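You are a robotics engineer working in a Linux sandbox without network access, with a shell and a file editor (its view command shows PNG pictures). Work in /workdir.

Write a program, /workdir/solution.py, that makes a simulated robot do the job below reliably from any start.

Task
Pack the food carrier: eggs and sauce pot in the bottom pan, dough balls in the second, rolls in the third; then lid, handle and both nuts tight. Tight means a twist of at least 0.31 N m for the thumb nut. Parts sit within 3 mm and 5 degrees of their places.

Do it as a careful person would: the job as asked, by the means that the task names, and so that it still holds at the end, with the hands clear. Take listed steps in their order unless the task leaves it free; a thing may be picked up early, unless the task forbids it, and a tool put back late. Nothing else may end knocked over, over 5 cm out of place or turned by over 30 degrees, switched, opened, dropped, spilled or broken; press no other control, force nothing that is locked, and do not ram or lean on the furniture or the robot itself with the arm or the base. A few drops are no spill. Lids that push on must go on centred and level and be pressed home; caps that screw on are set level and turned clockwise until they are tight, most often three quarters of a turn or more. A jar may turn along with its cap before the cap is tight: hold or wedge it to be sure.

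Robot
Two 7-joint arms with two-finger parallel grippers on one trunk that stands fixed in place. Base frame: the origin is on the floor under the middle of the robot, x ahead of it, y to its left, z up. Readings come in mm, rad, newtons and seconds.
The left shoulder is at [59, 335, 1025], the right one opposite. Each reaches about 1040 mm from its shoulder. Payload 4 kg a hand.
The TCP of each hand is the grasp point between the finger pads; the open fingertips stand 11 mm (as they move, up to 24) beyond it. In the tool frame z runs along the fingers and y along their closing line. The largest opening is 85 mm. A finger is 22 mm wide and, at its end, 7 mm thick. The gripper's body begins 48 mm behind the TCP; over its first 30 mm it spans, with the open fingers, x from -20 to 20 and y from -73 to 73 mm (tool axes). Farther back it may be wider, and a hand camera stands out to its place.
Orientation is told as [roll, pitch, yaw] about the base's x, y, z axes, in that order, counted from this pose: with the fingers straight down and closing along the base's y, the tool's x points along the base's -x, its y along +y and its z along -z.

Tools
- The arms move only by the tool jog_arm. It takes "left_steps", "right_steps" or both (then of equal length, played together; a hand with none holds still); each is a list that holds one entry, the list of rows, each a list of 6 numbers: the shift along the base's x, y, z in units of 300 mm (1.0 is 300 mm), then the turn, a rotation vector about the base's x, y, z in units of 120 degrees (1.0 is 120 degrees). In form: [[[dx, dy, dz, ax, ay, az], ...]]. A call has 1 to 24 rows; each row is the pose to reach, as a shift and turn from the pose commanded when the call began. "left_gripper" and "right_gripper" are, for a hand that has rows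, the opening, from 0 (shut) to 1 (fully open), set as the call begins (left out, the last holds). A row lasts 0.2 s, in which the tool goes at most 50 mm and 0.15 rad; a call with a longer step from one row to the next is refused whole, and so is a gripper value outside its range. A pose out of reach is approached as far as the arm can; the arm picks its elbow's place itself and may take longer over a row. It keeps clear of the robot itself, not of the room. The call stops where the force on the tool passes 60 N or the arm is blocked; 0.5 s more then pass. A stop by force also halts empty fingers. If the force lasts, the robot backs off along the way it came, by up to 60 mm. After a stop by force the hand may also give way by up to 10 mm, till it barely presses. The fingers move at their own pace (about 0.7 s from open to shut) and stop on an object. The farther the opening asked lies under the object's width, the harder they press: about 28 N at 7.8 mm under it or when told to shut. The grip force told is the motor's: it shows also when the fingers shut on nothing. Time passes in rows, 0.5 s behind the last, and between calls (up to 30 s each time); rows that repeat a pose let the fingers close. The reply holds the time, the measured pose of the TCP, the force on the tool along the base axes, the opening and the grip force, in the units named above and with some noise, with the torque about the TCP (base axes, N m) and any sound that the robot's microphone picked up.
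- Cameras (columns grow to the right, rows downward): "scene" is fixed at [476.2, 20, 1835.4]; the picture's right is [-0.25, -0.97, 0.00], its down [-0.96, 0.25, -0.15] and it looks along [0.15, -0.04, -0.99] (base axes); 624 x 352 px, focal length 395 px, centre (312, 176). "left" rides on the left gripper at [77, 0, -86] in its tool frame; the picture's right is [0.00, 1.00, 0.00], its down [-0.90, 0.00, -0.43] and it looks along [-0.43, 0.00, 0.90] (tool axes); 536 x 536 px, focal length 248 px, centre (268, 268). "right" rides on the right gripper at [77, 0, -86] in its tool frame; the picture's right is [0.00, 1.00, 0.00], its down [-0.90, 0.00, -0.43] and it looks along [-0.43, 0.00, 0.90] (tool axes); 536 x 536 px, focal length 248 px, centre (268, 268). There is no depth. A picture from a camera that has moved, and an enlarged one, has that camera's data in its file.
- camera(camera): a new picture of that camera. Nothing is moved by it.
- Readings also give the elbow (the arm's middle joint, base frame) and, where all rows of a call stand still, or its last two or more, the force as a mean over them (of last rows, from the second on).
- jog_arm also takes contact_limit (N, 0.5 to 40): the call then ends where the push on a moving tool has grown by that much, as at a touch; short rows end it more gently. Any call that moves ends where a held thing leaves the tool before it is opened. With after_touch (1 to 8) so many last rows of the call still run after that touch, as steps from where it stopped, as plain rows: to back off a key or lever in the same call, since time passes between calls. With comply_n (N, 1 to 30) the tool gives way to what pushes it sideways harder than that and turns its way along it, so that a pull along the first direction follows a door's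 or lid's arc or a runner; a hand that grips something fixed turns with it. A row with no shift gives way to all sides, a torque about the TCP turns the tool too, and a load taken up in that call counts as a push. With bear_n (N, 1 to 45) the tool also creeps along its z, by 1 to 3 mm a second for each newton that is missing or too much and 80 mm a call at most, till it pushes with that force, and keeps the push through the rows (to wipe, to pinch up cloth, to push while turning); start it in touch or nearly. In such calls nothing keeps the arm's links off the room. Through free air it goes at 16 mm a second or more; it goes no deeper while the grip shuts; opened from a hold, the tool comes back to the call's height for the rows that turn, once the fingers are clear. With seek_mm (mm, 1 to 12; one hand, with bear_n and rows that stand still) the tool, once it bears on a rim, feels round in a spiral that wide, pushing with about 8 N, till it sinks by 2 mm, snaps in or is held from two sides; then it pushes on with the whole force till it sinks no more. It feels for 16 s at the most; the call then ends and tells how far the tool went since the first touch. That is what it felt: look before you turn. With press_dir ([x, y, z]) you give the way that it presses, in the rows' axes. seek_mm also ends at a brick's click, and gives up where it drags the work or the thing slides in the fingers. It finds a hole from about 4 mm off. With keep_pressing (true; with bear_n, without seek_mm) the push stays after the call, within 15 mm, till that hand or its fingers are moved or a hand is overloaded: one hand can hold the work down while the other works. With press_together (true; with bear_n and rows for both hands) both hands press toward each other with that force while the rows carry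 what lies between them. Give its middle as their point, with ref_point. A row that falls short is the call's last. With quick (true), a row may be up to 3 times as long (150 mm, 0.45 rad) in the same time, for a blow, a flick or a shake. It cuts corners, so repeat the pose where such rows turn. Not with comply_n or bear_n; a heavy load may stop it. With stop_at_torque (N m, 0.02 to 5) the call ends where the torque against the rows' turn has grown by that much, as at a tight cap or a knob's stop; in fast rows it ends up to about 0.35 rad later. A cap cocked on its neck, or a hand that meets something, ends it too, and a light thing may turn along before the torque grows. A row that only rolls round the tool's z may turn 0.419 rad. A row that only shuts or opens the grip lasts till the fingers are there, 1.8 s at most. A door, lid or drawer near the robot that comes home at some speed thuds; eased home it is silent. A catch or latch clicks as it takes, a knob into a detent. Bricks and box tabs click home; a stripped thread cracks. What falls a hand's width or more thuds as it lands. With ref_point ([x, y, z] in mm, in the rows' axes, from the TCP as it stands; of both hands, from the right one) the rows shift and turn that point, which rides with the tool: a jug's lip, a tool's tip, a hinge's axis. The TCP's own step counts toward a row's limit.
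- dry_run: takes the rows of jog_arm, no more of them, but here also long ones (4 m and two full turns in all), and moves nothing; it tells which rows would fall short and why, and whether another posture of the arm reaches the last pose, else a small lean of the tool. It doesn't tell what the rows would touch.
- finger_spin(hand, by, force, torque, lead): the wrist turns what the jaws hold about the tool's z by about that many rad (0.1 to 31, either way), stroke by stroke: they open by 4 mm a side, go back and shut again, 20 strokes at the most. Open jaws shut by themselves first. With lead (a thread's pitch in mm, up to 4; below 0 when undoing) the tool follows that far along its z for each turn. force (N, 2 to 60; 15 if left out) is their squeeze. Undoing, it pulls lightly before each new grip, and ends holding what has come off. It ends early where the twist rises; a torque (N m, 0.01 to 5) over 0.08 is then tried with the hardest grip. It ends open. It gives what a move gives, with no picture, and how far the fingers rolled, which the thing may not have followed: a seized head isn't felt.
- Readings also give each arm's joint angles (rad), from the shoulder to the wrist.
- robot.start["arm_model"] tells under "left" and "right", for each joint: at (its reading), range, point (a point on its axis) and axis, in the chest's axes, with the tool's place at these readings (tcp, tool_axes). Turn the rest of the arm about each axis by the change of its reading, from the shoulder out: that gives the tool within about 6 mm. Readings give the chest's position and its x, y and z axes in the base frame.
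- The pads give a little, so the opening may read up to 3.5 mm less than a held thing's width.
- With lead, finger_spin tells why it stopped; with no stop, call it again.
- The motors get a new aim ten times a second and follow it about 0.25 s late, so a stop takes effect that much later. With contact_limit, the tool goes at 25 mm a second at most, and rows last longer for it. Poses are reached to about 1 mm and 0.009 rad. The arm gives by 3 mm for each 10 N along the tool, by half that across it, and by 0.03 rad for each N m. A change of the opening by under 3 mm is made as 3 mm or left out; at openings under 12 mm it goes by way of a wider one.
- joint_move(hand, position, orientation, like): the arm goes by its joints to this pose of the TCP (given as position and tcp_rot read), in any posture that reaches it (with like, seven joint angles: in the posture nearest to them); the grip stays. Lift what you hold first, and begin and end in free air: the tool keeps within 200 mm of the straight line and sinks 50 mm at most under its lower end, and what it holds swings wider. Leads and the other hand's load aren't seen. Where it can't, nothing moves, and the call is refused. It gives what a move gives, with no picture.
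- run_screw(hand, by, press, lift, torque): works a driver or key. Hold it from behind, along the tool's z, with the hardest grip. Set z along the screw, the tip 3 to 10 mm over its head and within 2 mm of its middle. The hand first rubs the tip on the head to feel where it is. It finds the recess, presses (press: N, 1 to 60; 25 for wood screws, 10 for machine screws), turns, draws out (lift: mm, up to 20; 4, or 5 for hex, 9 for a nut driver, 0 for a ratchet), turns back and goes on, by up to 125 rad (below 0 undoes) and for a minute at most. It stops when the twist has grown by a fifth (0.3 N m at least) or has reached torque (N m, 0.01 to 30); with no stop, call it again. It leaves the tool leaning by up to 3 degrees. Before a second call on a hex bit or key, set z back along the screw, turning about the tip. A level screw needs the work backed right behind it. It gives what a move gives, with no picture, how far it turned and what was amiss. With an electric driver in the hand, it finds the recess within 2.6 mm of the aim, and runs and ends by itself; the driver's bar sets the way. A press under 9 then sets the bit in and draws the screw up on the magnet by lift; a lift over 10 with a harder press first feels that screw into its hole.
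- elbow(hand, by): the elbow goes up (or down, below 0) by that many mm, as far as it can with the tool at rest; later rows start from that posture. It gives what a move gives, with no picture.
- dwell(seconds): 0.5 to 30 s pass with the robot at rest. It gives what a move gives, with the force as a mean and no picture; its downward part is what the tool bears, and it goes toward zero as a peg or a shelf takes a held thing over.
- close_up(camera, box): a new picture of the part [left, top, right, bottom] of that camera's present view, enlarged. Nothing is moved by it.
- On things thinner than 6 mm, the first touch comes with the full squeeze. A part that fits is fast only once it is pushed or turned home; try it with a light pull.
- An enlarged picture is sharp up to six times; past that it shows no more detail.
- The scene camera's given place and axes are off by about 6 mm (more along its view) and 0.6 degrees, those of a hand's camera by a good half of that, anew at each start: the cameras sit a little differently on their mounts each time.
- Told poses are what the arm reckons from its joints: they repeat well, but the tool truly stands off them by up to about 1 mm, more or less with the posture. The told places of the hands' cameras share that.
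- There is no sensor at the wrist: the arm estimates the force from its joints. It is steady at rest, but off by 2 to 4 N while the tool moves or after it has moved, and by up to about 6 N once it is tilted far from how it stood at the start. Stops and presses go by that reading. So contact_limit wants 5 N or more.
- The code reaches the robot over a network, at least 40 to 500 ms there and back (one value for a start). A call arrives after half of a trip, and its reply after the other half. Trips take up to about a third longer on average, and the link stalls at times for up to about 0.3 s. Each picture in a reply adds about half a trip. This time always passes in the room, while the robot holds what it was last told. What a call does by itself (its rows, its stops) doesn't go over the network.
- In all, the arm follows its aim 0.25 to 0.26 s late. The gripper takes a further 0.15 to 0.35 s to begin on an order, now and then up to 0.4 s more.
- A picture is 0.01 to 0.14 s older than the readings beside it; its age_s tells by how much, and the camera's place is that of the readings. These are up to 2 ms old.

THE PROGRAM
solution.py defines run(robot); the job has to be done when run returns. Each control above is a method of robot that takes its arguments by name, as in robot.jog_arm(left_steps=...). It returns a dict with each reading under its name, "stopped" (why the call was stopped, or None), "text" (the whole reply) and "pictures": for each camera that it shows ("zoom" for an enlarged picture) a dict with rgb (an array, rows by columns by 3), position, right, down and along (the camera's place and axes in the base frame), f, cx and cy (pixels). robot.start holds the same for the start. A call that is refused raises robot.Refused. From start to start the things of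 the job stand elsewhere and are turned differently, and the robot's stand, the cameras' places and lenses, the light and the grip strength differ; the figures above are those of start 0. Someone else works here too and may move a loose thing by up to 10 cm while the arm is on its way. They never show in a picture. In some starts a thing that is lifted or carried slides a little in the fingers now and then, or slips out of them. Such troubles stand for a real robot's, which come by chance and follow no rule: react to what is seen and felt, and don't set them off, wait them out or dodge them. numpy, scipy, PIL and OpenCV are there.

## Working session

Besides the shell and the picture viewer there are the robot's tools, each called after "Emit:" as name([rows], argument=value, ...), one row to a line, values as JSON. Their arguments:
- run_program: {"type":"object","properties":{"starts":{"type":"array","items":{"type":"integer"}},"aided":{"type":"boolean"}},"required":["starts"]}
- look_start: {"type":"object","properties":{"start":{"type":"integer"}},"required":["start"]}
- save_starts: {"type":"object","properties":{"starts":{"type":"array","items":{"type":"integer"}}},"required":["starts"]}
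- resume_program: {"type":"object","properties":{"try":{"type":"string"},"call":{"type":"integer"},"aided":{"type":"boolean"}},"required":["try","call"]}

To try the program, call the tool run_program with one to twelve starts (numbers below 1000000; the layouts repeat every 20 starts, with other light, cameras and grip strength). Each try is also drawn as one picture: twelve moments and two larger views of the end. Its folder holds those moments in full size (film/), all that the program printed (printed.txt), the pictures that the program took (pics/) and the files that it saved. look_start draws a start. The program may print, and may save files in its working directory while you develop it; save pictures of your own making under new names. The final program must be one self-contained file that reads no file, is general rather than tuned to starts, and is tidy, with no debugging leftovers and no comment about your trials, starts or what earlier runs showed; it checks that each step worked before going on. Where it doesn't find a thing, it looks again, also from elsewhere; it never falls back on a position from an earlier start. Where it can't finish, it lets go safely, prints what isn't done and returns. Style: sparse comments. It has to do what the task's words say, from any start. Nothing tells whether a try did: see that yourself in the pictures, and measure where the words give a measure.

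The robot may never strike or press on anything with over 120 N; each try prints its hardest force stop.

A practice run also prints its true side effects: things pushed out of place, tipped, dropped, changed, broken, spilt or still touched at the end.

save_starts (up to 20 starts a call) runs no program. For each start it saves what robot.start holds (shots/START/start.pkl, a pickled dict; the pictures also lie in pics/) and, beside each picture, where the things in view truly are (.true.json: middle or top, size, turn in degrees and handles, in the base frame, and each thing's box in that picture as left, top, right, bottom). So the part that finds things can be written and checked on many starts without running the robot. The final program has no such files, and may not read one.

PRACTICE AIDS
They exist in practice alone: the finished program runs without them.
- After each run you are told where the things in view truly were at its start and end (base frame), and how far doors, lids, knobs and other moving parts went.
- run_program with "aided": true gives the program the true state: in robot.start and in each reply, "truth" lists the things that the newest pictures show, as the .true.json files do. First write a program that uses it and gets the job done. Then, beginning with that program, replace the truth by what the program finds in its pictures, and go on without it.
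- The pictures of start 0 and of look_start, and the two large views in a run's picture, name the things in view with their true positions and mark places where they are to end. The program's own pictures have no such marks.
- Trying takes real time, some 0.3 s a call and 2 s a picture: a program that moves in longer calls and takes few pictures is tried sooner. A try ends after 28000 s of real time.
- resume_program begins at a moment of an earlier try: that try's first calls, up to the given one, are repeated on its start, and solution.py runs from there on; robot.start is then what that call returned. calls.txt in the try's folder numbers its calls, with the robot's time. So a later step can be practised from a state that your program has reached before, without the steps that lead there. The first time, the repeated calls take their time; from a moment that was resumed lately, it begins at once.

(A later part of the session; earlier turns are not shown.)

```bash
cd /workdir/dev; cat src/p4_vision.py
```

```text
# ---------------------------------------------------------------- outlines
# An outline is an array of short strokes, each a point and a point just ahead of it.

def strokes(points, closed=False):
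    ahead = np.roll(points, -1, 0) - points
    pairs = np.stack([points + ahead / 2, points + ahead * 0.51], 1)
    return pairs if closed else pairs[:-1]


def circle(radius, z, count, x=0.0):
    points = ring(radius, 0, count)
    return np.stack([points, points + np.cross(UP, points) * 0.001], 1) + [x, 0, z]


def polygon(corners, step):
    return np.vstack([strokes(line(a, b, step)) for a, b in zip(corners, np.roll(corners, -1, 0))])


def flanks(a, b, radius, eye, step):
    side = np.cross(np.subtract(b, a), eye - a)
    return np.vstack([strokes(line(a, b, step)) + k * radius * side / norm(side) for k in (-1, 1)])


def silhouette(points, eye, count=40):
    """The outline of the convex body round the points."""
    sight = points.mean(0) - eye
    side = np.cross(sight, [0, 1, 0])
    local = (points - eye) @ np.stack([side, np.cross(sight, side) / norm(sight), sight], 1)
    flat = (local[:, :2] / local[:, 2:]).astype(np.float32)
    order = cv2.convexHull(flat, returnPoints=False)[:, 0]
    order = np.r_[order, order[0]]
    length = np.r_[0, np.cumsum(norm(np.diff(flat[order], axis=0), axis=1))]
    steps = np.linspace(0, length[-1], count, endpoint=False)
    return strokes(np.stack([np.interp(steps, length, c) for c in points[order].T], 1), closed=True)


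def unhidden(outline, eye, radius, top, centre=(0, 0)):
    """The part of an outline that an upright cylinder leaves in sight."""
    start = outline[:, 0]
    ray = (eye - start) * np.clip((top - start[:, 2]) / (eye[2] - start[:, 2]), 0, 1)[:, None]
    start, ray = start[:, :2] - centre, ray[:, :2]
    share = np.clip(-(start * ray).sum(1) / ((ray * ray).sum(1) + 1e-9), 0, 1)
    return outline[(norm(start + share[:, None] * ray, axis=1) > radius) | (outline[:, 0, 2] >= top)]


def lump(half_length, half_width, height, squareness):
    """Points on a rounded body."""
    points = np.vstack([ring(np.cos(a), np.sin(a), 48) for a in np.radians(np.arange(-60, 90, 10))])
    points /= norm(points, squareness, axis=1)[:, None]
    return (points + UP) * [half_length, half_width, height / 2]


NUT_CORNERS = 15.3 * way(np.arange(15, 360, 30))
BODIES = {'egg': lump(*FOOD['egg'], 2), 'ball': lump(21, 21, 35, 2), 'roll': lump(35.5, 27, 34, 2.7),
          'pot': ring(21, 38), 'nut': np.vstack([NUT_CORNERS + 4.5 * UP, NUT_CORNERS + NUT_HEIGHT * UP])}
KNOB = lump(12, 12, 11, 2) + 17 * UP
PLATE = np.vstack([circle(45, 6, 48)[k * 12:k * 12 + 13] + [x, y, 0]
                   for k, (x, y) in enumerate([(53, 27), (-53, 27), (-53, -27), (53, -27)])]
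                  + [strokes(line((-53, y, 6), (53, y, 6), 8)) for y in (-72, 72)]
                  + [strokes(line((x, -27, 6), (x, 27, 6), 8)) for x in (-98, 98)])


def pan_outline(eye):
    ears = np.vstack([circle(r, EAR_TOP, n, x) for r, n in ((13.2, 24), (4.7, 16)) for x in (-ROD, ROD)])
    parts = [circle(RIM, PAN_HEIGHT, 72), unhidden(ears, eye, 71.5, PAN_HEIGHT)]
    if eye[2] < PAN_HEIGHT + 120:
        floor = circle(67.8, 7, 72)
        crossing = floor[:, 0] + (eye - floor[:, 0]) * (PAN_HEIGHT - 7) / (eye[2] - 7)
        parts += [circle(RIM - 1.7, PAN_HEIGHT, 72), floor[norm(crossing[:, :2], axis=1) < 64]]
    return np.vstack(parts)


def lid_outline(eye):
    return np.vstack([circle(LID_RIM, LID_LIP + 1, 72), silhouette(KNOB, eye, 20)])


def handle_outline(eye):
    bar = polygon(np.array([(-97, -12, BAR_TOP), (97, -12, BAR_TOP), (97, 12, BAR_TOP), (-97, 12, BAR_TOP)]), 4)
    bar = np.vstack([bar] + [circle(5, BAR_TOP, 16, x) for x in (-ROD, ROD)])
    # Where the sight lines cross the height of the tube.
    crossing = bar[:, 0] + (eye - bar[:, 0]) * (TUBE - BAR_TOP) / (eye[2] - BAR_TOP)
    covered = (abs(crossing[:, 0]) < 46) & (abs(crossing[:, 1]) < 9)
    return np.vstack([bar[~covered], flanks((-28, 0, TUBE), (28, 0, TUBE), 6.6, eye, 3)])


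def nut_outline(eye):
    return np.vstack([silhouette(BODIES['nut'], eye, 48), circle(4.1, NUT_HEIGHT, 16)])


def top_rim(stage):
    """Radius and height of the carrier's top rim, with so many of pans, lid and handle on it."""
    return (RIM, rim_height(stage)) if stage < 3 else (LID_RIM, LID_SEAT + LID_LIP + 1)


def carrier_outline(stage, eye):
    radius, rim = top_rim(stage)
    if stage == 4:
        lid = circle(radius, rim, 72)
        return np.vstack([lid[abs(lid[:, 0, 1]) > 25], handle_outline(eye - HANDLE_SEAT * UP) + HANDLE_SEAT * UP])
    rods = [flanks((x, 0, max(20, rim - 10)), (x, 0, ROD_TIP - 2), 3.6, eye, 4) for x in (-ROD, ROD)]
    return np.vstack([circle(radius, rim, 72), unhidden(np.vstack([PLATE, *rods]), eye, 72, rim)])


def tip_outline(rods, eye):
    parts = []
    for x in rods:
        body = np.vstack([ring(3.1, ROD_TIP, centre=(x, 0)), ring(4, ROD_TIP - 1.5, centre=(x, 0)),
                          ring(4, ROD_TIP - 16, centre=(x, 0))])
        outer = silhouette(body, eye, 50)
        parts += [outer[outer[:, 0, 2] > ROD_TIP - 14], circle(3.1, ROD_TIP, 24, x)]
    return np.vstack(parts)


OUTLINES = {'pan': pan_outline, 'lid': lid_outline, 'handle': handle_outline, 'nut': nut_outline,
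            **{kind: partial(silhouette, BODIES[kind]) for kind in FOOD}}


# ---------------------------------------------------------------- fitting outlines to pictures

def match(view, outline, poses, width, warm=False):
    """How well the outline lies on edges at each pose (up to 1), and the share of it that is in sight."""
    uv, ahead = (view.pixels(carried(poses, outline[:, k])) for k in (0, 1))
    nx, ny = np.moveaxis(across(uv, ahead), -1, 0)
    field = sample(view.field(warm, width), uv)
    if not warm:
        nx, ny = nx * nx - ny * ny, 2 * nx * ny
    share = field[..., 2].mean(-1)
    return (field[..., 0] * nx + field[..., 1] * ny).mean(-1) / np.maximum(share, 0.3), share


def seen_outline(view, shape, T):
    return shape(carried(inv(T), [view.place])[0])


def search(view, shape, T, reach, step, turns=(0,), warm=False, focus=(0, 0, 0)):
    """The best match among poses shifted by up to reach on the level and turned."""
    span = np.arange(-(reach // step), reach // step + 1) * step
    shifts = np.array([(x, y, 0) for x, y in product(span, span)])
    width = 0.7 * step * view.scale(carried(T, [focus])[0])
    best = -1, T
    for turn in turns:
        turned = pose(T[:3, 3], rot('z', turn) @ T[:3, :3])
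        poses = shifted(np.tile(turned, (len(shifts), 1, 1)), shifts)
        score = match(view, seen_outline(view, shape, turned), poses, width, warm)[0]
        best = max(best, (score.max(), poses[score.argmax()]), key=lambda b: b[0])
    return best[1]


def nearest_edges(view, outline, T, reach, warm):
    """For the outline's points in sight: the points, their normals and the edges found along these."""
    uv, ahead = (view.pixels(carried(T, outline[:, k])) for k in (0, 1))
    normals = across(uv, ahead)
    reach = max(reach * view.scale(carried(T, outline[:, 0]).mean(0)), 1.5)
    offsets = np.linspace(-reach, reach, int(5 * reach) | 1)
    scan = uv[:, None] + normals[:, None] * offsets[:, None]
    side = across(0 * normals, normals)[:, None] * view.zoom ** 0.5
    change = CONTRAST * np.mean([sample(view.tones, scan + k * side - 0.7 * normals[:, None])
                                 - sample(view.tones, scan + k * side + 0.7 * normals[:, None]) for k in (-1, 0, 1)], 0)
    profiles = change[..., 1] if warm else norm(change, axis=-1)
    offset, strength = peak(profiles * np.exp(-0.5 * (offsets / reach) ** 2), offsets)
    ok = (sample(view.free, scan).min(1) > 0.99) & (strength > 0.03) & (abs(offset) < reach)
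    return outline[ok, 0], normals[ok], (uv + normals * offset[:, None])[ok]


def fit(views, shape, start, spread, reaches=(2.5, 1.5, 1.0), warm=False, frame=None):
    """The pose near start that puts the outline on edges. Spread: the doubt in shift and turn, in frame."""
    spread = np.array(spread, float) * np.repeat([1, np.pi / 180], 3)
    free = np.diag(spread)[spread > 0]
    frame = pose(start[:3, 3]) if frame is None else frame
    local = inv(frame) @ start
    doubts = [1.5 * view.scale(start[:3, 3]) if warm else 0.6 * view.zoom ** 0.3 for view in views]

    def moved(x):
        d = x @ free
        return frame @ pose(d[:3], Rotation.from_rotvec(d[3:]).as_matrix()) @ local

    def misfits(x, edges):
        T = moved(x)
        return np.concatenate([((view.pixels(carried(T, points)) - found) * normals).sum(1) / doubt
                               for view, doubt, (points, normals, found) in zip(views, doubts, edges)])

    x, unit = np.zeros(len(free)), np.eye(len(free))
    for reach in reaches:
        edges = [nearest_edges(v, seen_outline(v, shape, moved(x)), moved(x), reach, warm) for v in views]
        slopes = np.stack([misfits(x + 0.01 * e, edges) - misfits(x, edges) for e in unit], 1) / 0.01
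        for softness in (3, 1.5, 1, 1):
            r = misfits(x, edges)
            weighted = slopes.T / (1 + (r / softness) ** 2)
            x = x - np.linalg.solve(weighted @ slopes + unit, weighted @ r + x)
    return moved(x)


def quality(view, shape, T, warm=False):
    return match(view, seen_outline(view, shape, T), T, (1.3 if warm else 0.7) * view.scale(T[:3, 3]), warm)


# ---------------------------------------------------------------- finding things

# Bounds of redness and of yellowness.
COLOURS = {'egg': (0.03, 0.21, -0.12, 0.2), 'pot': (0.28, 2, -0.5, 0.1), 'ball': (0.18, 0.5, 0.05, 1.1),
           'roll': (0.045, 0.2, 0.14, 0.7), 'nut': (-0.2, 0.2, 0.05, 1.3)}
TURNS = {'egg': range(-90, 90, 15), 'roll': range(-90, 90, 12), 'nut': range(-15, 15, 6),
         'pan': range(-90, 90, 3), 'handle': range(-12, 13, 3)}
GOOD_MATCH = 0.5
CELL = 4.0
TABLE = np.stack(np.meshgrid(np.arange(460, 950, CELL), np.arange(-700, 700, CELL), [0.0]), -1)[:, :, 0]


def has_colour(kind, colour):
    red, yellow = np.moveaxis(colour, -1, 0)
    a, b, c, d = COLOURS[kind]
    brass = yellow - 3 * red > 0.2
    return (a < red) & (red < b) & (c < yellow) & (yellow < d) & (brass == (kind == 'nut'))


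def locate(view, kind, T, reach, turns=(0,)):
    """How well a thing of that kind matches within reach of T, and its pose there."""
    shape, warm = OUTLINES[kind], kind in FOOD
    T = search(view, shape, T, reach, 2 if reach < 10 else 3, turns, warm)
    T = fit([view], shape, T, (5, 5, 0, 0, 0, 10 * (kind in TURNS)), (4, 3, 3) if warm else (2.5, 1.5, 1), warm)
    score, share = quality(view, shape, T, warm)
    if warm:
        inside = np.vstack([ring(k, 0, 12) for k in (0.4, 0.7)]) * FOOD[kind] + BODIES[kind][:, 2].mean() * UP
        inside = carried(T, inside)
        score *= (has_colour(kind, view.colour(inside)) | ~view.sees(inside)).mean() > 0.55
    return score * (share > 0.35), T


def refit(thing, view):
    """The thing's pose, if it is still about where it was."""
    score, T = locate(view, thing.kind, thing.pose, 6, TURNS['nut'] if thing.kind == 'nut' else (0,))
    return T if score > GOOD_MATCH else None


def in_plain_view(view, thing, things):
    points = carried(thing.pose, seen_outline(view, OUTLINES[thing.kind], thing.pose))
    clear = points[view.sees(points[:, 0])]
    for other in things:
        if other is not thing and other.kind in WALLS:
            clear = unhidden(clear, view.place, 72, other.place[2] + WALLS[other.kind], other.place[:2])
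    sight = view.place - thing.place
    return len(clear) > (0.8 if thing.kind in BODIES else 0.5) * len(points) and norm(sight[:2]) < 0.9 * sight[2]


def summits(scores, places, least, apart, most=6):
    """The places of the highest scores."""
    scores, found = scores.copy(), []
    while scores.max() > least and len(found) < most:
        found.append(places.reshape(-1, 3)[scores.argmax()])
        scores[norm(places - found[-1], axis=-1) < apart] = -1
    return found


def round_things(view, radius, z):
    """Scores for a level circle round each place of the table."""
    places = TABLE[view.sees(TABLE + z * UP)]
    poses = shifted(np.tile(pose(z * UP), (len(places), 1, 1)), places)
    width = 0.7 * CELL * view.f / (view.place[2] - z)
    score, share = match(view, circle(radius, 0, 24), poses, width)
    return score * np.minimum(share / 0.75, 1), places


def guesses(view, kind, places, allowed=True):
    """Poses where a thing of that kind may stand, among a grid of places."""
    level = places[0, 0, 2]
    if kind in ('pan', 'lid'):
        scores, places = round_things(view, *((RIM, level + PAN_HEIGHT) if kind == 'pan' else (LID_RIM, level + LID_LIP)))
        return [pose(p + level * UP) for p in summits(scores, places, 0.35, 40)]
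    if kind == 'handle':
        tube = places + TUBE * UP
        light, seen = sample(view.tones, view.pixels(tube))[..., 0], view.sees(tube)
        count, labels = cv2.connectedComponents(((light < np.median(light[seen]) - 0.55) & seen).astype(np.uint8))
        blobs = [b for b in (places[labels == i] for i in range(1, count)) if 400 < len(b) * CELL ** 2 < 4000]
        return [upright(b.mean(0), heading(np.linalg.svd(b - b.mean(0), False)[2][0])) for b in blobs]
    middle = places + BODIES[kind][:, 2].mean() * UP
    scores = blur((has_colour(kind, view.colour(middle)) & view.sees(middle) & allowed).astype(np.float32),
                  0.6 * SOLIDS[kind][0][2] / CELL)
    return [pose(p) for p in summits(scores, places, 0.35, 1.6 * SOLIDS[kind][0][2])]


def distinct(found, others=()):
    """Of scored things, the best that do not stand in each other's place."""
    kept = []
    for score, thing in sorted(found, key=lambda f: -f[0]):
        middle = (thing.place + 2 * UP)[None]
        if score > GOOD_MATCH and all(t.distance(middle)[0] > 7 and norm((t.place - thing.place)[:2]) > 30
                                      for t in [*kept, *others]):
            kept.append(thing)
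    return kept


def on_board(view, thing):
    around = ring(np.abs(thing.hull()[:, 1]).max() + 18, 0, 24) + thing.place
    return (norm(view.colour(around) * CONTRAST[1:], axis=1) < 0.17).mean() > 0.2


def find_things(views, kinds, level, others):
    """Things of these kinds that stand on the board, besides the others."""
    found = []
    for view, kind in product(views, kinds):
        for T in guesses(view, kind, TABLE + level * UP):
            if all(norm(T[:3, 3] - t.place) > (60 if t.kind in WALLS else 20) for t in others):
                score, T = locate(view, kind, T, {'handle': 18, 'pan': 4}.get(kind, 6), TURNS.get(kind, (0,)))
                thing = Thing(kind, T)
                if in_plain_view(view, thing, others) and on_board(view, thing):
                    found.append((score, thing))
    return distinct(found, others)


def find_packed_food(view, floor, kinds):
    span = np.arange(-68, 69, CELL)
    places = np.stack(np.meshgrid(span, span, [0.0]), -1)[:, :, 0] + floor[:3, 3]
    found = []
    for kind in set(kinds):
        for T in guesses(view, kind, places, norm(places - floor[:3, 3], axis=-1) < 63):
            score, T = locate(view, kind, T, 9, TURNS.get(kind, (0,)))
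            if norm(T[:3, 3] - floor[:3, 3]) < 53:
                found.append((score, Thing(kind, T)))
    return distinct(found)


# ---------------------------------------------------------------- measuring the carrier and its parts

def spot_carrier(views, stage, levels):
    """Looks for the carrier all over the table."""
    shape, top, rims = partial(carrier_outline, stage), top_rim(stage), []
    for view, level in product(views, levels):
        scores, places = round_things(view, top[0], level + top[1])
        rims += [(scores[(places == p).all(1)][0], view, p + level * UP) for p in summits(scores, places, 0.3, 40, 3)]
    best = GOOD_MATCH, None
    spread = (5, 5, 10 * (len(levels) > 1), 0, 0)
    for _, view, place in sorted(rims, key=lambda r: -r[0])[:12]:
        T = fit([view], lambda eye: circle(*top, 72), pose(place), (*spread, 0), (4, 3, 2))
        T = fit([view], shape, search(view, shape, T, 3, 3, range(-90, 90, 2)), (*spread, 5))
        best = max(best, (quality(view, shape, T)[0], T), key=lambda b: b[0])
    if best[1] is None:
        raise Trouble('the carrier is not to be seen')
    return fit(views, shape, best[1], (*spread, 5), (4, 3, 2, 1.5))


def find_carrier(view, carrier, stage):
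    shape = partial(carrier_outline, stage)
    T = fit([view], shape, search(view, shape, carrier.pose, 6, 2, (-4, -2, 0, 2, 4)), (5, 5, 0, 0, 0, 5))
    if quality(view, shape, T)[0] < GOOD_MATCH:
        T = spot_carrier([view], stage, [carrier.place[2]])
    return upright(T[:3, 3], carrier.yaw + wrap(heading(T[:3, 0]) - carrier.yaw, 180))


def board_tint(view, carrier):
    around = carried(carrier.pose, np.vstack([ring(r, 0, 90) for r in range(115, 200, 10)]))
    colours = view.colour(around[view.sees(around)]) + view.tint
    alike = norm((colours[:, None] - colours) * CONTRAST[1:], axis=2) < 0.1
    warm = colours[:, 1] > np.percentile(colours[:, 1], 40)
    return np.median(colours[alike[(alike.sum(1) * warm).argmax()]], 0)


def find_rods(views, carrier):
    """The carrier's pose from enlarged pictures of its two rod tips."""
    tips = []
    for view, x in zip(views, (-ROD, ROD)):
        T = search(view, partial(tip_outline, [x]), carrier.pose, 4, 0.4, focus=(x, 0, ROD_TIP))
        tips.append(carried(T, [(x, 0, 0)])[0])
    shape = partial(tip_outline, (-ROD, ROD))
    T = upright(np.mean(tips, 0), heading(tips[1] - tips[0]))
    T = fit(views, shape, T, (3, 3, 3, 0, 0, 2), (1.5, 1, 0.6, 0.4))
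    return T


def fit_held(views, kind, held, tool):
    """The pose of the load in the fingers, where it may have turned or slid."""
    shape, view = OUTLINES[kind], views[-1]
    moves = np.array(list(product(range(-6, 7, 2), range(-6, 7, 3), range(-12, 13, 2))))
    slips = np.array([tool @ pose((x, 0, z), rot('y', angle)) @ inv(tool) @ held for x, z, angle in moves])
    scores = match(view, seen_outline(view, shape, held), slips, 1.2 * view.scale(held[:3, 3]))[0]
    starts = [slips[(scores - 0.004 * norm(moves, axis=1)).argmax()]]
    starts += [upright(tool[:3, 3], turn) @ shifted(held, -tool[:3, 3]) for turn in (-1, 0, 1)]
    fits = [fit(views, shape, T, (3, 0.4, 3, 1, 2, 1.5), (2.5, 1.5, 1, 0.7), frame=tool) for T in starts]
    scores = [np.mean([match(v, seen_outline(v, shape, T), T, v.zoom ** 0.5)[0] for v in views]) for T in fits]
    return max(scores), fits[np.argmax(scores)]


def fit_nut(view, T, spread):
    T = search(view, nut_outline, T, 6, 1.5, focus=NUT_HEIGHT * UP)
    T = fit([view], nut_outline, T, (*spread[:5], 0), (2, 1.2))
    T = search(view, nut_outline, T, 0, 0.3, range(-15, 15, 2), focus=NUT_HEIGHT * UP)
    return fit([view], nut_outline, T, spread, (0.8, 0.5, 0.4), frame=T @ pose(NUT_HEIGHT * UP))
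```

```bash
cd /workdir/dev; cat src/p5_hand.py; sed -n 1,290p src/p6_job.py
```

```text
# ---------------------------------------------------------------- the hands

WRIST = 309.5
SPAN = 724.0
ARM_POSTURE = [-0.2, 0.8, -0.6, 1.3, 0.5, 1.2, -0.4]
LOOKING_DOWN = 25.5


class Hand:
    def __init__(self, robot, side):
        self.robot, self.side = robot, side
        start = robot.start
        self.shoulder = np.add(start['chest position'], start['arm_model'][side]['point'][1])
        self.station = pose((540, 0.8 * self.shoulder[1], 1010), aim(180, LOOKING_DOWN))
        self.mount = camera_mount(start['pictures'][side])
        self.load, self.grip, self.asked = None, None, 85.0
        self.offsets = []
        self.read(start)
        self.tool_pose(start['pictures'][side])

    def read(self, reply):
        get = lambda name: reply[f'{self.side}_{name}']
        self.pose = pose(get('position'), Rotation.from_euler('xyz', get('tcp_rot')).as_matrix() @ DOWN)
        self.gap, self.squeeze = get('finger_gap'), get('grip_force')
        self.force, self.moment = np.array(get('ft_force'), float), np.array(get('moment'), float)
        return reply['stopped']

    @property
    def place(self):
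        return self.pose[:3, 3]

    @property
    def held(self):
        """The pose of the load."""
        return self.pose @ inv(self.grip)

    def tool_pose(self, picture):
        """The tool's pose at a picture, less the steady offset of the camera's told place."""
        T = pose(picture['position'], np.array([picture[k] for k in ('right', 'down', 'along')]).T) @ inv(CAMERA)
        self.offsets.append(T[:3, 3] - self.place)
        return shifted(T, -np.median(self.offsets, 0))

    def look(self, at=None, zoom=1):
        if at is None:
            picture = self.robot.camera(camera=self.side)['pictures'][self.side]
        else:
            local = carried(inv(self.pose @ self.mount), [at])[0]
            half = MIDDLE / zoom
            u, v = np.clip(MIDDLE + FOCAL * local[:2] / local[2], half, 2 * MIDDLE - half)
            box = [float(x) for x in (u - half, v - half, u + half, v + half)]
            picture = self.robot.close_up(camera=self.side, box=box)['pictures']['zoom']
        return View(picture, self.tool_pose(picture), self.mount, self.gap)

    def reaches(self, T, spare=0.0):
        wrist = T[..., :3, 3] - WRIST * T[..., :3, 2]
        return (norm(wrist - self.shoulder, axis=-1) < SPAN - spare) & (T[..., 1, 1] < 0.1)

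    def bearing(self, place):
        """The heading from a place to this arm's shoulder."""
        return heading(self.shoulder - place) % 360

    def points(self, gap=None):
        """Points on the hand and what it holds, in the tool frame."""
        points = hand_points(self.gap if gap is None else gap)
        return np.vstack([points, carried(inv(self.grip), self.load.hull())]) if self.load else points

    def unfold(self):
        """Turns the hand round, so that its camera faces the work."""
        T = pose(self.station[:3, 3], aim(180, 5))
        self.read(self.robot.joint_move(hand=self.side, position=T[:3, 3].tolist(), like=ARM_POSTURE,
                                        orientation=Rotation.from_matrix(T[:3, :3] @ DOWN).as_euler('xyz').tolist()))

    def jog(self, rows, gap=None, **options):
        scale = np.repeat([300, np.radians(120)], 3)
        options[f'{self.side}_steps'] = [(np.array(rows) / scale).tolist()]
        if gap is not None:
            self.asked = gap
            options[f'{self.side}_gripper'] = float(np.clip(gap / 85, 0, 1))
        return self.read(self.robot.jog_arm(**options))

    def set_gap(self, gap):
        self.jog([np.zeros(6)], gap)

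    def holds(self):
        if self.asked > 20:
            return self.gap > self.asked + 0.7 or self.squeeze > 1.2
        return self.gap > 2

    def follow(self, path, gap=None, step=45.0, rest=0, **options):
        """Moves through the poses. Returns False where a touch ended the move."""
        for _ in range(12):
            todo = divided([self.pose] + list(path), step)
            rows = [difference(self.pose, T) for T in (todo + todo[-1:] * rest)[:24]]
            stop = self.jog(rows, gap, **options)
            gap = None
            if self.load and not self.holds():
                raise Trouble(f'the {self.load.kind} slipped out')
            if stop and 'held thing' not in stop:
                return False
            if not stop and len(todo) <= 24:
                return True
            nearest = np.argmin([norm(difference(self.pose, T) * [1, 1, 1, 100, 100, 100]) for T in todo])
            path = todo[min(nearest + 1, len(todo) - 1):]
        return False

    def move(self, *path, **options):
        if not self.follow(path, **options):
            raise Trouble(f'the {self.side} hand met something')

    def settle(self, T, within=0.3):
        for _ in range(3):
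            self.move(T, rest=1)
            d = difference(self.pose, T)
            if norm(d[:3]) < within and norm(d[3:]) < within / 80:
                break

    def lower(self, by, limit=6.0, step=5.0):
        """Goes straight down. Returns False where it touched something first."""
        return self.follow([shifted(self.pose, -by * UP)], step=step, contact_limit=limit)

    def rise(self, by, step=20.0):
        self.move(shifted(self.pose, by * UP), step=step)

    def swing(self, axis, angle, sink=0.0):
        """Turns the hand about an upright axis."""
        count = int(np.ceil(abs(angle) / 7.6))
        start = shifted(self.pose, -axis)
        self.jog([difference(start, upright(-sink * k * UP, angle * k) @ start)
                  for k in np.arange(1, count + 1) / count] + [difference(start, upright(-sink * UP, angle) @ start)])


# ---------------------------------------------------------------- grips

KIT = {'carrier': 1, 'pan': 2, 'lid': 1, 'handle': 1, 'nut': 2, 'egg': 2, 'pot': 1, 'ball': 3, 'roll': 2}
MENU = [('pot', 'egg', 'egg'), ('ball', 'ball', 'ball'), ('roll', 'roll')]

# Openings to reach round a thing, to hold it and to let it go.
GAPS = {'egg': (62, 36, 47), 'pot': (62, 36, 47), 'ball': (64, 36, 46), 'roll': (85, 59.5, 72),
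        'pan': (24, 0, 24), 'lid': (45, 0, 45), 'handle': (30, 0, 30), 'nut': (44, 0, 38)}
# Turns that leave a thing the same to the fingers.
SYMMETRY = {'egg': 180, 'pot': 15, 'ball': 15, 'roll': 180, 'pan': 180, 'lid': 15, 'handle': 180, 'nut': 30}
# The hand's heading to the food's length, width, height of the pinch, its place on the pads, drop.
PINCH = {'egg': (0, 42, 21, (3, 6), 4), 'pot': (0, 42, 29, (3, 7), 1),
         'ball': (0, 40, 19, (3, 6), 8), 'roll': (90, 62, 17, (1, 6), 10)}
STROKE = 75.0


def food_grip(kind, pitch):
    """A grip is the tool's pose in the frame of the thing."""
    yaw, width, height, (aside, deep), _ = PINCH[kind]
    axes = aim(yaw, pitch)
    return pose(height * UP + axes @ [aside, 0, deep - fingertip(width)], axes)


def pan_grip(angle, yaw, pitch):
    return pose(69 * way(angle) + 4 * way(yaw) + (PAN_HEIGHT + 4) * UP, aim(yaw, pitch))


def lid_grip(yaw, pitch):
    return pose(22 * UP, aim(yaw, pitch)) @ pose(-15 * UP)


def handle_grip(yaw, pitch, roll):
    return pose(63 * UP, aim(yaw, pitch, roll)) @ pose(-12 * UP)


def nut_grip(yaw):
    return pose(7.5 * UP - 3 * way(yaw), aim(yaw, 30)) @ pose(-fingertip(29) * UP)


# ---------------------------------------------------------------- the job

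class Job:
    def __init__(self, robot):
        self.hands = [Hand(robot, side) for side in ('left', 'right')]
        self.things = []
        self.level = None
        self.todo = ['eggs and sauce pot', 'second pan', 'dough balls', 'third pan', 'rolls', 'lid', 'handle', 'nuts']

    # ------------------------------------------------------------ what is where

    def all(self, kind, packed=None):
        return [t for t in self.things if t.kind == kind and packed in (None, t.packed)]

    @property
    def carrier(self):
        return self.all('carrier')[0]

    @property
    def tier(self):
        return len(self.all('pan', packed=True))

    def on_carrier(self, x=0.0, y=0.0, z=0.0, yaw=0.0):
        return self.carrier.pose @ upright((x, y, z), yaw)

    def carrier_is_at(self, T):
        """Takes a new pose of the carrier, and with it of all that is packed."""
        change = T @ inv(self.carrier.pose)
        for thing in self.things:
            if thing.packed:
                thing.pose = change @ thing.pose

    def note(self, view):
        """Brings the loose things up to date with a picture."""
        loose = [t for t in self.things if not t.packed]
        found = find_things(view, self.level, [t for t in self.things if t.packed])
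        for thing in loose:
            same = [f for f in found if f.kind == thing.kind and norm((f.place - thing.place)[:2]) < 20]
            if same:
                thing.pose, thing.lost = same[0].pose, False
                found.remove(same[0])
            elif in_plain_view(view, thing, self.things):
                thing.lost = True
        for new in found:
            lost = [t for t in loose if t.kind == new.kind and t.lost]
            if lost:
                thing = min(lost, key=lambda t: norm(t.place - new.place))
                thing.pose, thing.lost = new.pose, False
            elif len(self.all(new.kind)) < KIT[new.kind]:
                new.packed = new.kind == 'carrier'
                self.things.append(new)

    def missing(self):
        return [kind for kind in KIT if sum(not t.lost for t in self.all(kind)) < KIT[kind]]

    def survey(self):
        """Looks over the table until every part is found."""
        for hand in self.hands:
            self.travel(hand, hand.station, 85)
        views = [hand.look() for hand in self.hands]
        if self.level is None:
            self.level = find_level(views)
        for view in views:
            self.note(view)
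        for x, y in ((40, -150), (90, 60), (-90, 0), (20, 130)):
            for hand in self.hands:
                if self.missing():
                    self.travel(hand, shifted(hand.station, (x, y * np.sign(hand.shoulder[1]), 0)))
                    self.note(hand.look())
                    self.travel(hand, hand.station)

    def nearest_hand(self, place):
        return min(self.hands, key=lambda hand: norm(hand.shoulder - place))

    # ------------------------------------------------------------ getting about

    def room(self, hand, poses, gap=None, but=None):
        """How far the hand and its load stay from everything else at these poses."""
        others = [t for t in self.things if t is not hand.load and t is not but]
        return clearance(carried(np.asarray(poses), hand.points(gap)), others)

    def travel(self, hand, goal, gap=None):
        """Goes up, across and down by the shortest clear way."""
        widest = max(hand.gap, gap or 0)
        front = np.zeros(3)
        if self.all('carrier'):
            front = self.carrier.pose[:3, 1] * -150 * np.sign(self.carrier.pose[0, 1])
        routes = []
        for z in np.arange(min(hand.place[2], goal[2, 3]), 1110, 25):
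            a, b = (at_height(T, max(z, T[2, 3])) for T in (hand.pose, goal))
            for via in ([], [shifted(a, front)], [shifted(b, front)], [shifted(a, front), shifted(b, front)]):
                route = [hand.pose, a, *via, b, goal]
                routes.append((sum(norm(p[:3, 3] - q[:3, 3]) for p, q in zip(route, route[1:])), route))
        best, chosen = 1.0, None
        for _, route in sorted(routes, key=lambda r: r[0]):
            poses = np.array(route[1:2] + divided(route[1:-1], 12))
            if hand.reaches(poses, -6).all():
                room = self.room(hand, poses, widest).min()
                if room > best:
                    best, chosen = room, route
                if room > 12:
                    break
        if chosen is None:
            raise Trouble(f'no clear way for the {hand.side} hand')
        hand.move(*chosen[1:], gap=gap, step=30 if hand.load else 45, rest=1)

    def view_from_above(self, hand, place, height, back=30):
        """Brings the camera about that high over a place."""
        options = []
        for up, more, turn in product((0, 30, 60, 100, 150), range(0, 200, 20), (0, -20, 20)):
            yaw = np.clip(hand.bearing(place), 130, 230) + turn
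            camera = place + (height + up) * UP + (back + more) * way(yaw)
            axes = aim(yaw, LOOKING_DOWN)
            options.append((up + more + abs(turn), pose(camera - axes @ CAMERA[:3, 3], axes)))
        for _, T in sorted(options, key=lambda o: o[0]):
            if hand.reaches(T, 3) and self.room(hand, [T])[0] > 13:
                return self.travel(hand, T)
        raise Trouble('no place to look from')

    def make_way(self, hand):
        for other in self.hands:
            if other is not hand and norm(other.place - other.station[:3, 3]) > 10:
                self.travel(other, other.station)

    # ------------------------------------------------------------ picking up

    def choose_grip(self, hand, thing, plans):
        """The first plan (goal, grip) that also suits the thing where it lies."""
        gap = GAPS[thing.kind][0]
        options = []
        for rank, (goal, grip) in enumerate(plans):
            poses = np.array([thing.pose @ upright((0, 0, 0), turn) @ grip
                              for turn in range(0, 360, SYMMETRY[thing.kind])])
            poses = poses[hand.reaches(poses) & hand.reaches(shifted(poses, 60 * UP))]
            if len(poses):
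                off = abs(wrap(heading(poses[:, :3, 1].T) - 90 - hand.bearing(thing.place)))
                room = self.room(hand, poses, gap, but=thing)
                options += zip(np.minimum(room, 7) - 0.01 * off - 0.15 * rank, room, poses, repeat(goal), repeat(grip))
        options = [o for o in options if o[1] > 0]
        if not options:
            raise Trouble(f'no way to take the {thing.kind}')
        return max(options, key=lambda o: o[0])[2:]

    def pick(self, hand, thing, plans):
        """Takes the thing, looking at it again on the way down. Returns the goal that goes with the grip."""
        wide, shut, _ = GAPS[thing.kind]
        for _ in range(6):
            if thing.lost:
                self.view_from_above(hand, thing.place, 330)
                self.note(hand.look())
            if thing.lost:
                raise Trouble(f'the {thing.kind} is gone')
            T = self.choose_grip(hand, thing, plans)[0]
            lowest = carried(T, hand_points(wide))[:, 2].min()
            self.travel(hand, shifted(T, max(self.level + 85 - lowest, 45) * UP), wide)
            was = thing.place
            self.note(hand.look())
            if thing.lost or norm(thing.place - was) > 12:
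                continue
            T, goal, grip = self.choose_grip(hand, thing, plans)
            self.travel(hand, shifted(T, (thing.place[2] + thing.height + 8 - lowest) * UP))
            again = refit(thing, hand.look())
            if again is None:
                thing.lost = True
                continue
            T = again @ inv(thing.pose) @ T
            thing.pose = again
            hand.move(at_height(T, hand.place[2]))
            if hand.lower(hand.place[2] - T[2, 3], limit=5):
                hand.set_gap(shut)
                if hand.holds():
                    hand.load, hand.grip = thing, grip
                    hand.rise(30, step=10)
                    return goal
                hand.set_gap(wide)
            hand.rise(60)
        raise Trouble(f'could not take the {thing.kind}')

    def let_go(self, hand, packed=True):
        thing, hand.load = hand.load, None
        thing.pose, thing.packed = hand.held, packed
        hand.set_gap(GAPS[thing.kind][2])
        return thing

    def next_loose(self, kind):
        if not any(not t.lost for t in self.all(kind, packed=False)):
            self.survey()
        loose = [t for t in self.all(kind, packed=False) if not t.lost]
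        if not loose:
            raise Trouble(f'no {kind} to be seen')
        return min(loose, key=lambda t: norm(t.place - self.carrier.place))

    # ------------------------------------------------------------ food

    def look_into_pan(self, hand):
        """Finds the carrier again, and the food in its top pan."""
        floor = floor_height(self.tier)
        self.view_from_above(hand, self.on_carrier(z=floor)[:3, 3], 230)
        view = hand.look()
        self.carrier_is_at(find_carrier(view, self.carrier, self.tier))
        view = hand.look(self.on_carrier(z=floor + 30)[:3, 3], 2)
        found = find_packed_food(view, self.on_carrier(z=floor), MENU[self.tier])
        for kind in set(MENU[self.tier]):
            here = [f for f in found if f.kind == kind]
            for thing in sorted(self.all(kind), key=lambda t: (not t.packed, not t.lost)):
                if here:
                    thing.pose, thing.packed, thing.lost = here.pop().pose, True, False
                elif thing.packed:
                    thing.packed, thing.lost = False, True

    def food_plans(self, hand, food, pitches=(18, 22, 26, 30)):
        """Places in the top pan with room for the food and the fingers, the best first."""
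        kind, tier = food.kind, self.tier
        turn, *_, drop = PINCH[kind]
        count = sum(len(self.all(k, packed=True)) for k in set(MENU[tier]))
        middle = self.on_carrier(z=floor_height(tier))[:3, 3]
        rim = self.carrier.place[2] + rim_height(tier)
        bearing = hand.bearing(middle)
        wish = way(bearing + (0, -107, 93)[count] * np.sign(bearing - 180))
        enough = 3 if count < len(MENU[tier]) - 1 else 20
        spots = np.array([(x, y, 0) for x, y in product(range(-45, 46, 3), repeat=2) if np.hypot(x, y) < 47])
        packed = [t for t in self.things if t.packed and t.place[2] + t.height > middle[2] + 10]
        points = hand_points(GAPS[kind][2])
        points = points[points[:, 2] > -180]

        def inside(points):
            gaps = 68 - norm((points - middle)[..., :2], axis=-1)
            return np.minimum(np.where(points[..., 2] < rim, gaps, 99).min(1), clearance(points, packed))

        plans = []
        for yaw in bearing + np.arange(-50, 51, 10):
            goals = shifted(np.tile(upright(middle + drop * UP, yaw - turn), (len(spots), 1, 1)), spots)
            for_food = inside(carried(goals, np.vstack([ring(1, 20, 24), 20 * UP]) * [*FOOD[kind][:2], 1] - drop * UP))
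            for pitch in pitches:
                grip = food_grip(kind, pitch)
                ok = (for_food > -2) & hand.reaches(shifted(goals @ grip, (rim + 8 - goals[0, 2, 3]) * UP))
                if ok.any():
                    room = np.minimum(inside(carried(goals[ok] @ grip, points)), for_food[ok] + 1)
                    score = np.minimum(room, enough) + 0.1 * spots[ok] @ wish - 0.01 * pitch - 99 * (room < -1)
                    plans.append((score.max(), goals[ok][score.argmax()], grip))
        plans = sorted([p for p in plans if p[0] > -50], key=lambda p: -p[0])
        if not plans:
            raise Trouble(f'no room for the {kind}')
        return [p[1:] for p in plans if p[0] > plans[0][0] - 2.5][:10]

    def pack(self, kind, count):
        if len(self.all(kind, packed=True)) >= count:
            return
        food = self.next_loose(kind)
        hand = self.nearest_hand(food.place)
        self.make_way(hand)
```

```bash
cd /workdir/dev; sed -n 290,560p src/p6_job.py; cat src/d_log.py
```

```text
        self.make_way(hand)
        goal = inv(self.carrier.pose) @ self.pick(hand, food, self.food_plans(hand, food))
        above = at_height(goal, rim_height(self.tier) + 14)
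        self.travel(hand, self.carrier.pose @ above @ hand.grip)
        self.carrier_is_at(find_carrier(hand.look(), self.carrier, self.tier))
        hand.settle(self.carrier.pose @ above @ hand.grip, 0.6)
        hand.lower(above[2, 3] - goal[2, 3], limit=5)
        if hand.held[2, 3] > self.carrier.place[2] + goal[2, 3] + 8:
            raise Trouble(f'the {kind} did not go into the pan')
        self.let_go(hand)
        hand.rise(above[2, 3] - goal[2, 3], step=10)
        self.look_into_pan(hand)
        if len(self.all(kind, packed=True)) < count:
            raise Trouble(f'the {kind} is not in the pan')

    # ------------------------------------------------------------ pans, lid and handle

    def measure_carrier(self, hand):
        self.make_way(hand)
        self.view_from_above(hand, self.on_carrier(z=ROD_TIP)[:3, 3], 140, back=20)
        self.carrier_is_at(find_carrier(hand.look(), self.carrier, self.tier))
        views = [hand.look(self.on_carrier(x, 0, ROD_TIP)[:3, 3], 4) for x in (-ROD, ROD)]
        self.carrier_is_at(find_rods(views, self.carrier))

    def usable(self, hand, goal, grips, kind, hover):
        """The plans whose grips the arm reaches from the hover down to the goal."""
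        grips = [g for g in grips if hand.reaches(goal @ g) and hand.reaches(shifted(goal @ g, hover * UP))]
        points = hand_points(GAPS[kind][2])
        return [(goal, g) for g in grips if clearance(carried(goal @ g, points), [self.carrier]) > 5]

    def line_up(self, hand, target):
        """Brings the load to a pose, measuring how it sits in the fingers."""
        for _ in range(4):
            hand.settle(target @ hand.grip)
            seen = fit_held(hand, self.carrier)
            hand.grip = inv(seen) @ hand.pose
            d = difference(seen, target)
            if norm(d[:3]) < 0.5 and norm(d[3:]) < 0.006:
                break

    def thread_on(self, hand, seat, hole_top):
        """Slides the load down both rods to its seat."""
        hover = ROD_TIP - hole_top + 12
        self.travel(hand, self.on_carrier(z=hover + 8) @ hand.grip)
        for x, y in ((0, 0), (0, 1.3), (0, -1.3), (1.3, 0), (-1.3, 0)):
            self.line_up(hand, self.on_carrier(x, y, hover))
            if hand.lower(20, limit=5, step=2):
                seen = fit_held(hand, self.carrier)
                if norm(difference(seen, hand.held)[3:]) < 0.03:
                    break
            hand.move(self.on_carrier(x, y, hover + 4) @ hand.grip, step=5)
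        else:
            raise Trouble(f'the {hand.load.kind} does not go on the rods')
        hand.lower(hand.held[2, 3] - self.on_carrier(z=seat - 4)[2, 3], limit=8, step=6)

    def check_seat(self, hand, thing, seat):
        self.view_from_above(hand, self.on_carrier(z=seat + thing.height)[:3, 3], 170)
        view = hand.look()
        self.carrier_is_at(find_carrier(view, self.carrier, self.tier))
        off = seat_error(view, thing, self.on_carrier(z=seat))
        if off > 2.5:
            raise Trouble(f'the {thing.kind} sits {off:.0f} mm off its place')
        thing.pose = self.on_carrier(z=seat)

    def stack_pan(self, tier):
        pan = self.next_loose('pan')
        hand = self.nearest_hand(pan.place)
        self.measure_carrier(hand)
        seat = rim_height(tier) - PAN_HEIGHT
        bearing = hand.bearing(self.carrier.place) - self.carrier.yaw
        grips = [pan_grip(bearing + side * off, bearing + side * (off - 90), pitch)
                 for pitch, off, side in product((26, 32), (47, 57, 37, 27, 67), (1, -1))]
        self.pick(hand, pan, self.usable(hand, self.on_carrier(z=seat), grips, 'pan', ROD_TIP - EAR_TOP + 20 - seat))
        self.thread_on(hand, seat, EAR_TOP)
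        self.let_go(hand)
        hand.rise(35, step=10)
        self.check_seat(hand, pan, seat)

    def put_lid(self):
        lid = self.next_loose('lid')
        hand = self.nearest_hand(lid.place)
        self.measure_carrier(hand)
        bearing = hand.bearing(self.carrier.place) - self.carrier.yaw
        grips = [lid_grip(bearing + turn, pitch) for pitch, turn in product((28, 33), (0, -15, 15))]
        self.pick(hand, lid, self.usable(hand, self.on_carrier(z=LID_SEAT), grips, 'lid', 30))
        self.travel(hand, self.on_carrier(z=LID_SEAT + 25) @ hand.grip)
        self.line_up(hand, self.on_carrier(z=LID_SEAT + 11))
        hand.lower(16, limit=10, step=2)
        self.let_go(hand)
        hand.rise(35, step=10)
        self.check_seat(hand, lid, LID_SEAT)

    def put_handle(self):
        handle = self.next_loose('handle')
        hand = self.nearest_hand(handle.place)
        self.measure_carrier(hand)
        grips = [handle_grip(yaw, pitch, roll) for pitch, roll, yaw in product((6, 12), (-25, 25), (0, 180))]
        hover = ROD_TIP - BAR_TOP + 20 - HANDLE_SEAT
        self.pick(hand, handle, self.usable(hand, self.on_carrier(z=HANDLE_SEAT), grips, 'handle', hover))
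        self.thread_on(hand, HANDLE_SEAT, BAR_TOP - 2)
        self.let_go(hand)
        hand.rise(35, step=10)
        self.check_seat(hand, handle, HANDLE_SEAT)

    # ------------------------------------------------------------ nuts

    def rod_of(self, hand):
        return ROD * np.sign(self.carrier.pose[1, 0] * hand.shoulder[1])

    def nut_of(self, hand):
        rod = self.on_carrier(self.rod_of(hand))[:3, 3]
        return next((t for t in self.all('nut', packed=True) if norm((t.place - rod)[:2]) < 30), None)

    def start_nut(self, hand):
        """Fetches a nut and sets it on this hand's rod."""
        self.measure_carrier(hand)
        x = self.rod_of(hand)
        tip = self.on_carrier(x, 0, ROD_TIP)[:3, 3]
        nut = min([self.next_loose('nut')] + [t for t in self.all('nut', packed=False) if not t.lost],
                  key=lambda t: norm(t.place - hand.shoulder))
        yaw = hand.bearing(tip) + STROKE / 2
        self.pick(hand, nut, [(upright(tip, yaw), nut_grip(0))])
        self.travel(hand, upright(tip + 20 * UP, yaw) @ hand.grip)
        for _ in range(3):
            self.line_up(hand, upright(tip + 5 * UP, yaw))
            hand.lower(5 + NUT_HEIGHT + 3, limit=5, step=2)
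            if hand.held[2, 3] < tip[2] - 10:
                nut.pose, nut.packed = hand.held, True
                hand.load = None
                return
        raise Trouble('the nut does not go on its rod')

    def nut_hold(self, hand, nut, lead):
        """The grip on two flats of the nut whose heading is nearest to lead past the shoulder's."""
        yaw = hand.bearing(nut.place) + lead
        return upright(nut.place, yaw + wrap(nut.yaw - yaw, 30)) @ nut_grip(0)

    def take_nut(self, hand, lead):
        nut = self.nut_of(hand)
        hand.set_gap(GAPS['nut'][2])
        T = self.nut_hold(hand, nut, lead)
        turn = wrap(heading(T[:3, 1]) - heading(hand.pose[:3, 1]))
        start = shifted(hand.pose, -nut.place)
        hand.move(*[upright(nut.place, turn * k / 10) @ start for k in range(1, 10) if abs(turn) > 8], T, rest=1)
        hand.set_gap(0)
        if not 25 < hand.gap < 33:
            raise Trouble('the fingers missed the nut')

    def stroke(self, hand):
        """Turns the nut on by one stroke. Returns whether it stayed put."""
        nut = self.nut_of(hand)
        self.take_nut(hand, STROKE / 2)
        lowest = self.on_carrier(z=NUT_SEAT)[2, 3]
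        sink = np.clip(nut.place[2] - lowest, 0, PITCH * STROKE / 360)
        hand.swing(nut.place, -STROKE, sink)
        seen = fit_nut(hand.look(nut.place + NUT_HEIGHT * UP, 3), nut)
        stuck = abs(wrap(heading(seen[:3, 0]) - nut.yaw, 30)) < 4
        nut.pose = at_height(seen, nut.place[2] - sink * (not stuck))
        return stuck

    def leave_nut(self, hand):
        hand.set_gap(GAPS['nut'][2])
        hand.rise(60, step=15)

    def run_nut_down(self, hand):
        if self.nut_of(hand) is None:
            self.start_nut(hand)
        nut = self.nut_of(hand)
        while nut.place[2] > self.on_carrier(z=NUT_SEAT + 0.4)[2, 3]:
            if self.stroke(hand):
                break
        self.leave_nut(hand)

    def tighten(self):
        """Each hand in turn holds the carrier by its nut while the other tightens."""
        apart = [-STROKE / 2, STROKE / 2]
        for hand, lead in zip(self.hands, apart):
            nut = self.nut_of(hand)
            self.travel(hand, shifted(self.nut_hold(hand, nut, lead), 45 * UP), GAPS['nut'][2])
            nut.pose = at_height(fit_nut(hand.look(nut.place + NUT_HEIGHT * UP, 3), nut), nut.place[2])
            T = self.nut_hold(hand, nut, lead)
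            hand.move(at_height(T, hand.place[2]))
            if not hand.lower(hand.place[2] - T[2, 3]):
                raise Trouble('the fingers landed on the nut')
            hand.set_gap(0)
        stuck = 0
        for turn in range(30):
            hand, lead = self.hands[turn % 2], apart[turn % 2]
            stuck = stuck + 1 if self.stroke(hand) else 0
            if stuck == 4:
                break
            if lead > 0:
                self.take_nut(hand, lead)
        else:
            raise Trouble('the nuts do not come tight')
        for hand in self.hands:
            self.leave_nut(hand)

    # ------------------------------------------------------------ the whole

    def put_down(self, hand):
        """Sets the load back where it was taken."""
        thing = hand.load
        self.travel(hand, shifted(thing.pose @ hand.grip, 40 * UP))
        hand.lower(42)
        self.let_go(hand, packed=False)
        hand.rise(60)

    def recover(self):
        for hand in self.hands:
            hand.jog([np.zeros(6)])
            if hand.load and hand.holds():
                self.put_down(hand)
            elif hand.load:
                hand.load.lost, hand.load = True, None
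            elif hand.asked < 20:
                hand.set_gap(hand.gap + 10)
        self.survey()

    def attempt(self, step, *args):
        for tries_left in range(3, -1, -1):
            try:
                return step(*args)
            except Trouble as trouble:
                print(f'{self.todo[0]}: {trouble}')
                self.recover()
                if not tries_left:
                    raise

    def work(self):
        for hand in self.hands:
            hand.unfold()
        self.survey()
        for tier, foods in enumerate(MENU):
            if tier:
                self.attempt(self.stack_pan, tier)
                self.todo.pop(0)
            for i, kind in enumerate(foods):
                self.attempt(self.pack, kind, foods[:i + 1].count(kind))
            self.todo.pop(0)
        for step in (self.put_lid, self.put_handle):
            self.attempt(step)
            self.todo.pop(0)
        for hand in self.hands:
            self.attempt(self.run_nut_down, hand)
        self.attempt(self.tighten)
        self.todo.pop(0)
        for hand in self.hands:
            self.travel(hand, hand.station)


def run(robot):
    job = Job(robot)
    try:
        job.work()
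    except Trouble as trouble:
        print(f'Stopped: {trouble}')
    print('Not done: ' + ', '.join(job.todo) if job.todo else 'The carrier is packed.')


# ---------------------------------------------------------------- development log
import pickle, sys, time, traceback
np.set_printoptions(suppress=True, linewidth=220, precision=1)
LOG, TRACE = [], open('trace.txt', 'w')
STATE = dict(calls=0, truth=None, reply=None, job=None)


def trace(*a):
    print(*a, file=TRACE, flush=True)


def callers():
    f, out = sys._getframe(2), []
    while f and f.f_code.co_name not in ('run', 'work', '_run'):
        if f.f_code.co_name not in ('attempt', '<listcomp>', 'jog', 'follow', 'move', 'call', '_look'):
            out.append(f.f_code.co_name)
        f = f.f_back
    return '/'.join(out[::-1])


class Spy:
    def __init__(self, robot):
        self._r, self.start, self.Refused = robot, robot.start, robot.Refused
        self.seen = {}

    def __getattr__(self, name):
        def call(**kw):
            r = getattr(self._r, name)(**kw)
            STATE['calls'] += 1
            STATE['reply'] = r
            side = kw.get('hand') or kw.get('camera') or ('left' if 'left_steps' in kw else 'right')
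            extra = [l for l in r['text'].split('\n') if any(w in l for w in ('reach', 'sound', 'heard', 'thud', 'click', 'crack'))]
            if name in ('camera', 'close_up'):
                T = r.get('truth')
                STATE['truth'] = (T if isinstance(T, list) else T['things']) if T is not None else None
                trace(STATE['calls'], r.get('time_s'), name, side, callers())
            else:
                trace(STATE['calls'], r['time_s'], name[:3], side[0], callers(), len(kw.get(side + '_steps', [[]])[0]), 'p', r[side + '_position'],
                      np.degrees(r[side + '_tcp_rot']), 'F', r[side + '_ft_force'], 'M', r[side + '_moment'], 'gap', r[side + '_finger_gap'], r[side + '_grip_force'],
                      'q', np.round(r[side + '_joint angles'], 1).tolist(), 'STOP ' + r['stopped'][:90] if r['stopped'] else '', extra or '')
            return r
        return call


_plain_look = Hand.look


def _look(self, at=None, zoom=1):
    view = _plain_look(self, at, zoom)
    view.truth, view.n = STATE['truth'], STATE['calls']
    job = STATE['job']
    LOG.append(dict(n=STATE['calls'], tag=callers(), side=self.side, zoom=at is not None, pose=view.pose, mount=self.mount, f=view.f, middle=view.middle,
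                    gap=self.gap, truth=view.truth, load=self.load and self.load.kind, grip=self.grip, tool=self.pose, level=job.level,
                    things=[(t.kind, t.pose.copy(), t.packed, t.lost) for t in job.things]))
    if len(LOG) % 20 == 0:
        pickle.dump(LOG, open('log.pkl', 'wb'))
    return view


Hand.look = _look
_plain_init = Job.__init__


def _init(self, robot):
    STATE['job'] = self
    _plain_init(self, robot)


Job.__init__ = _init
_run = run


def run(robot):
    try:
        _run(Spy(robot))
    except Exception:
        print(traceback.format_exc()[-900:])
    print('calls', STATE['calls'], 'time', STATE['reply'].get('time_s'), 'cpu', round(time.process_time()))
    pickle.dump(LOG, open('log.pkl', 'wb'))
```

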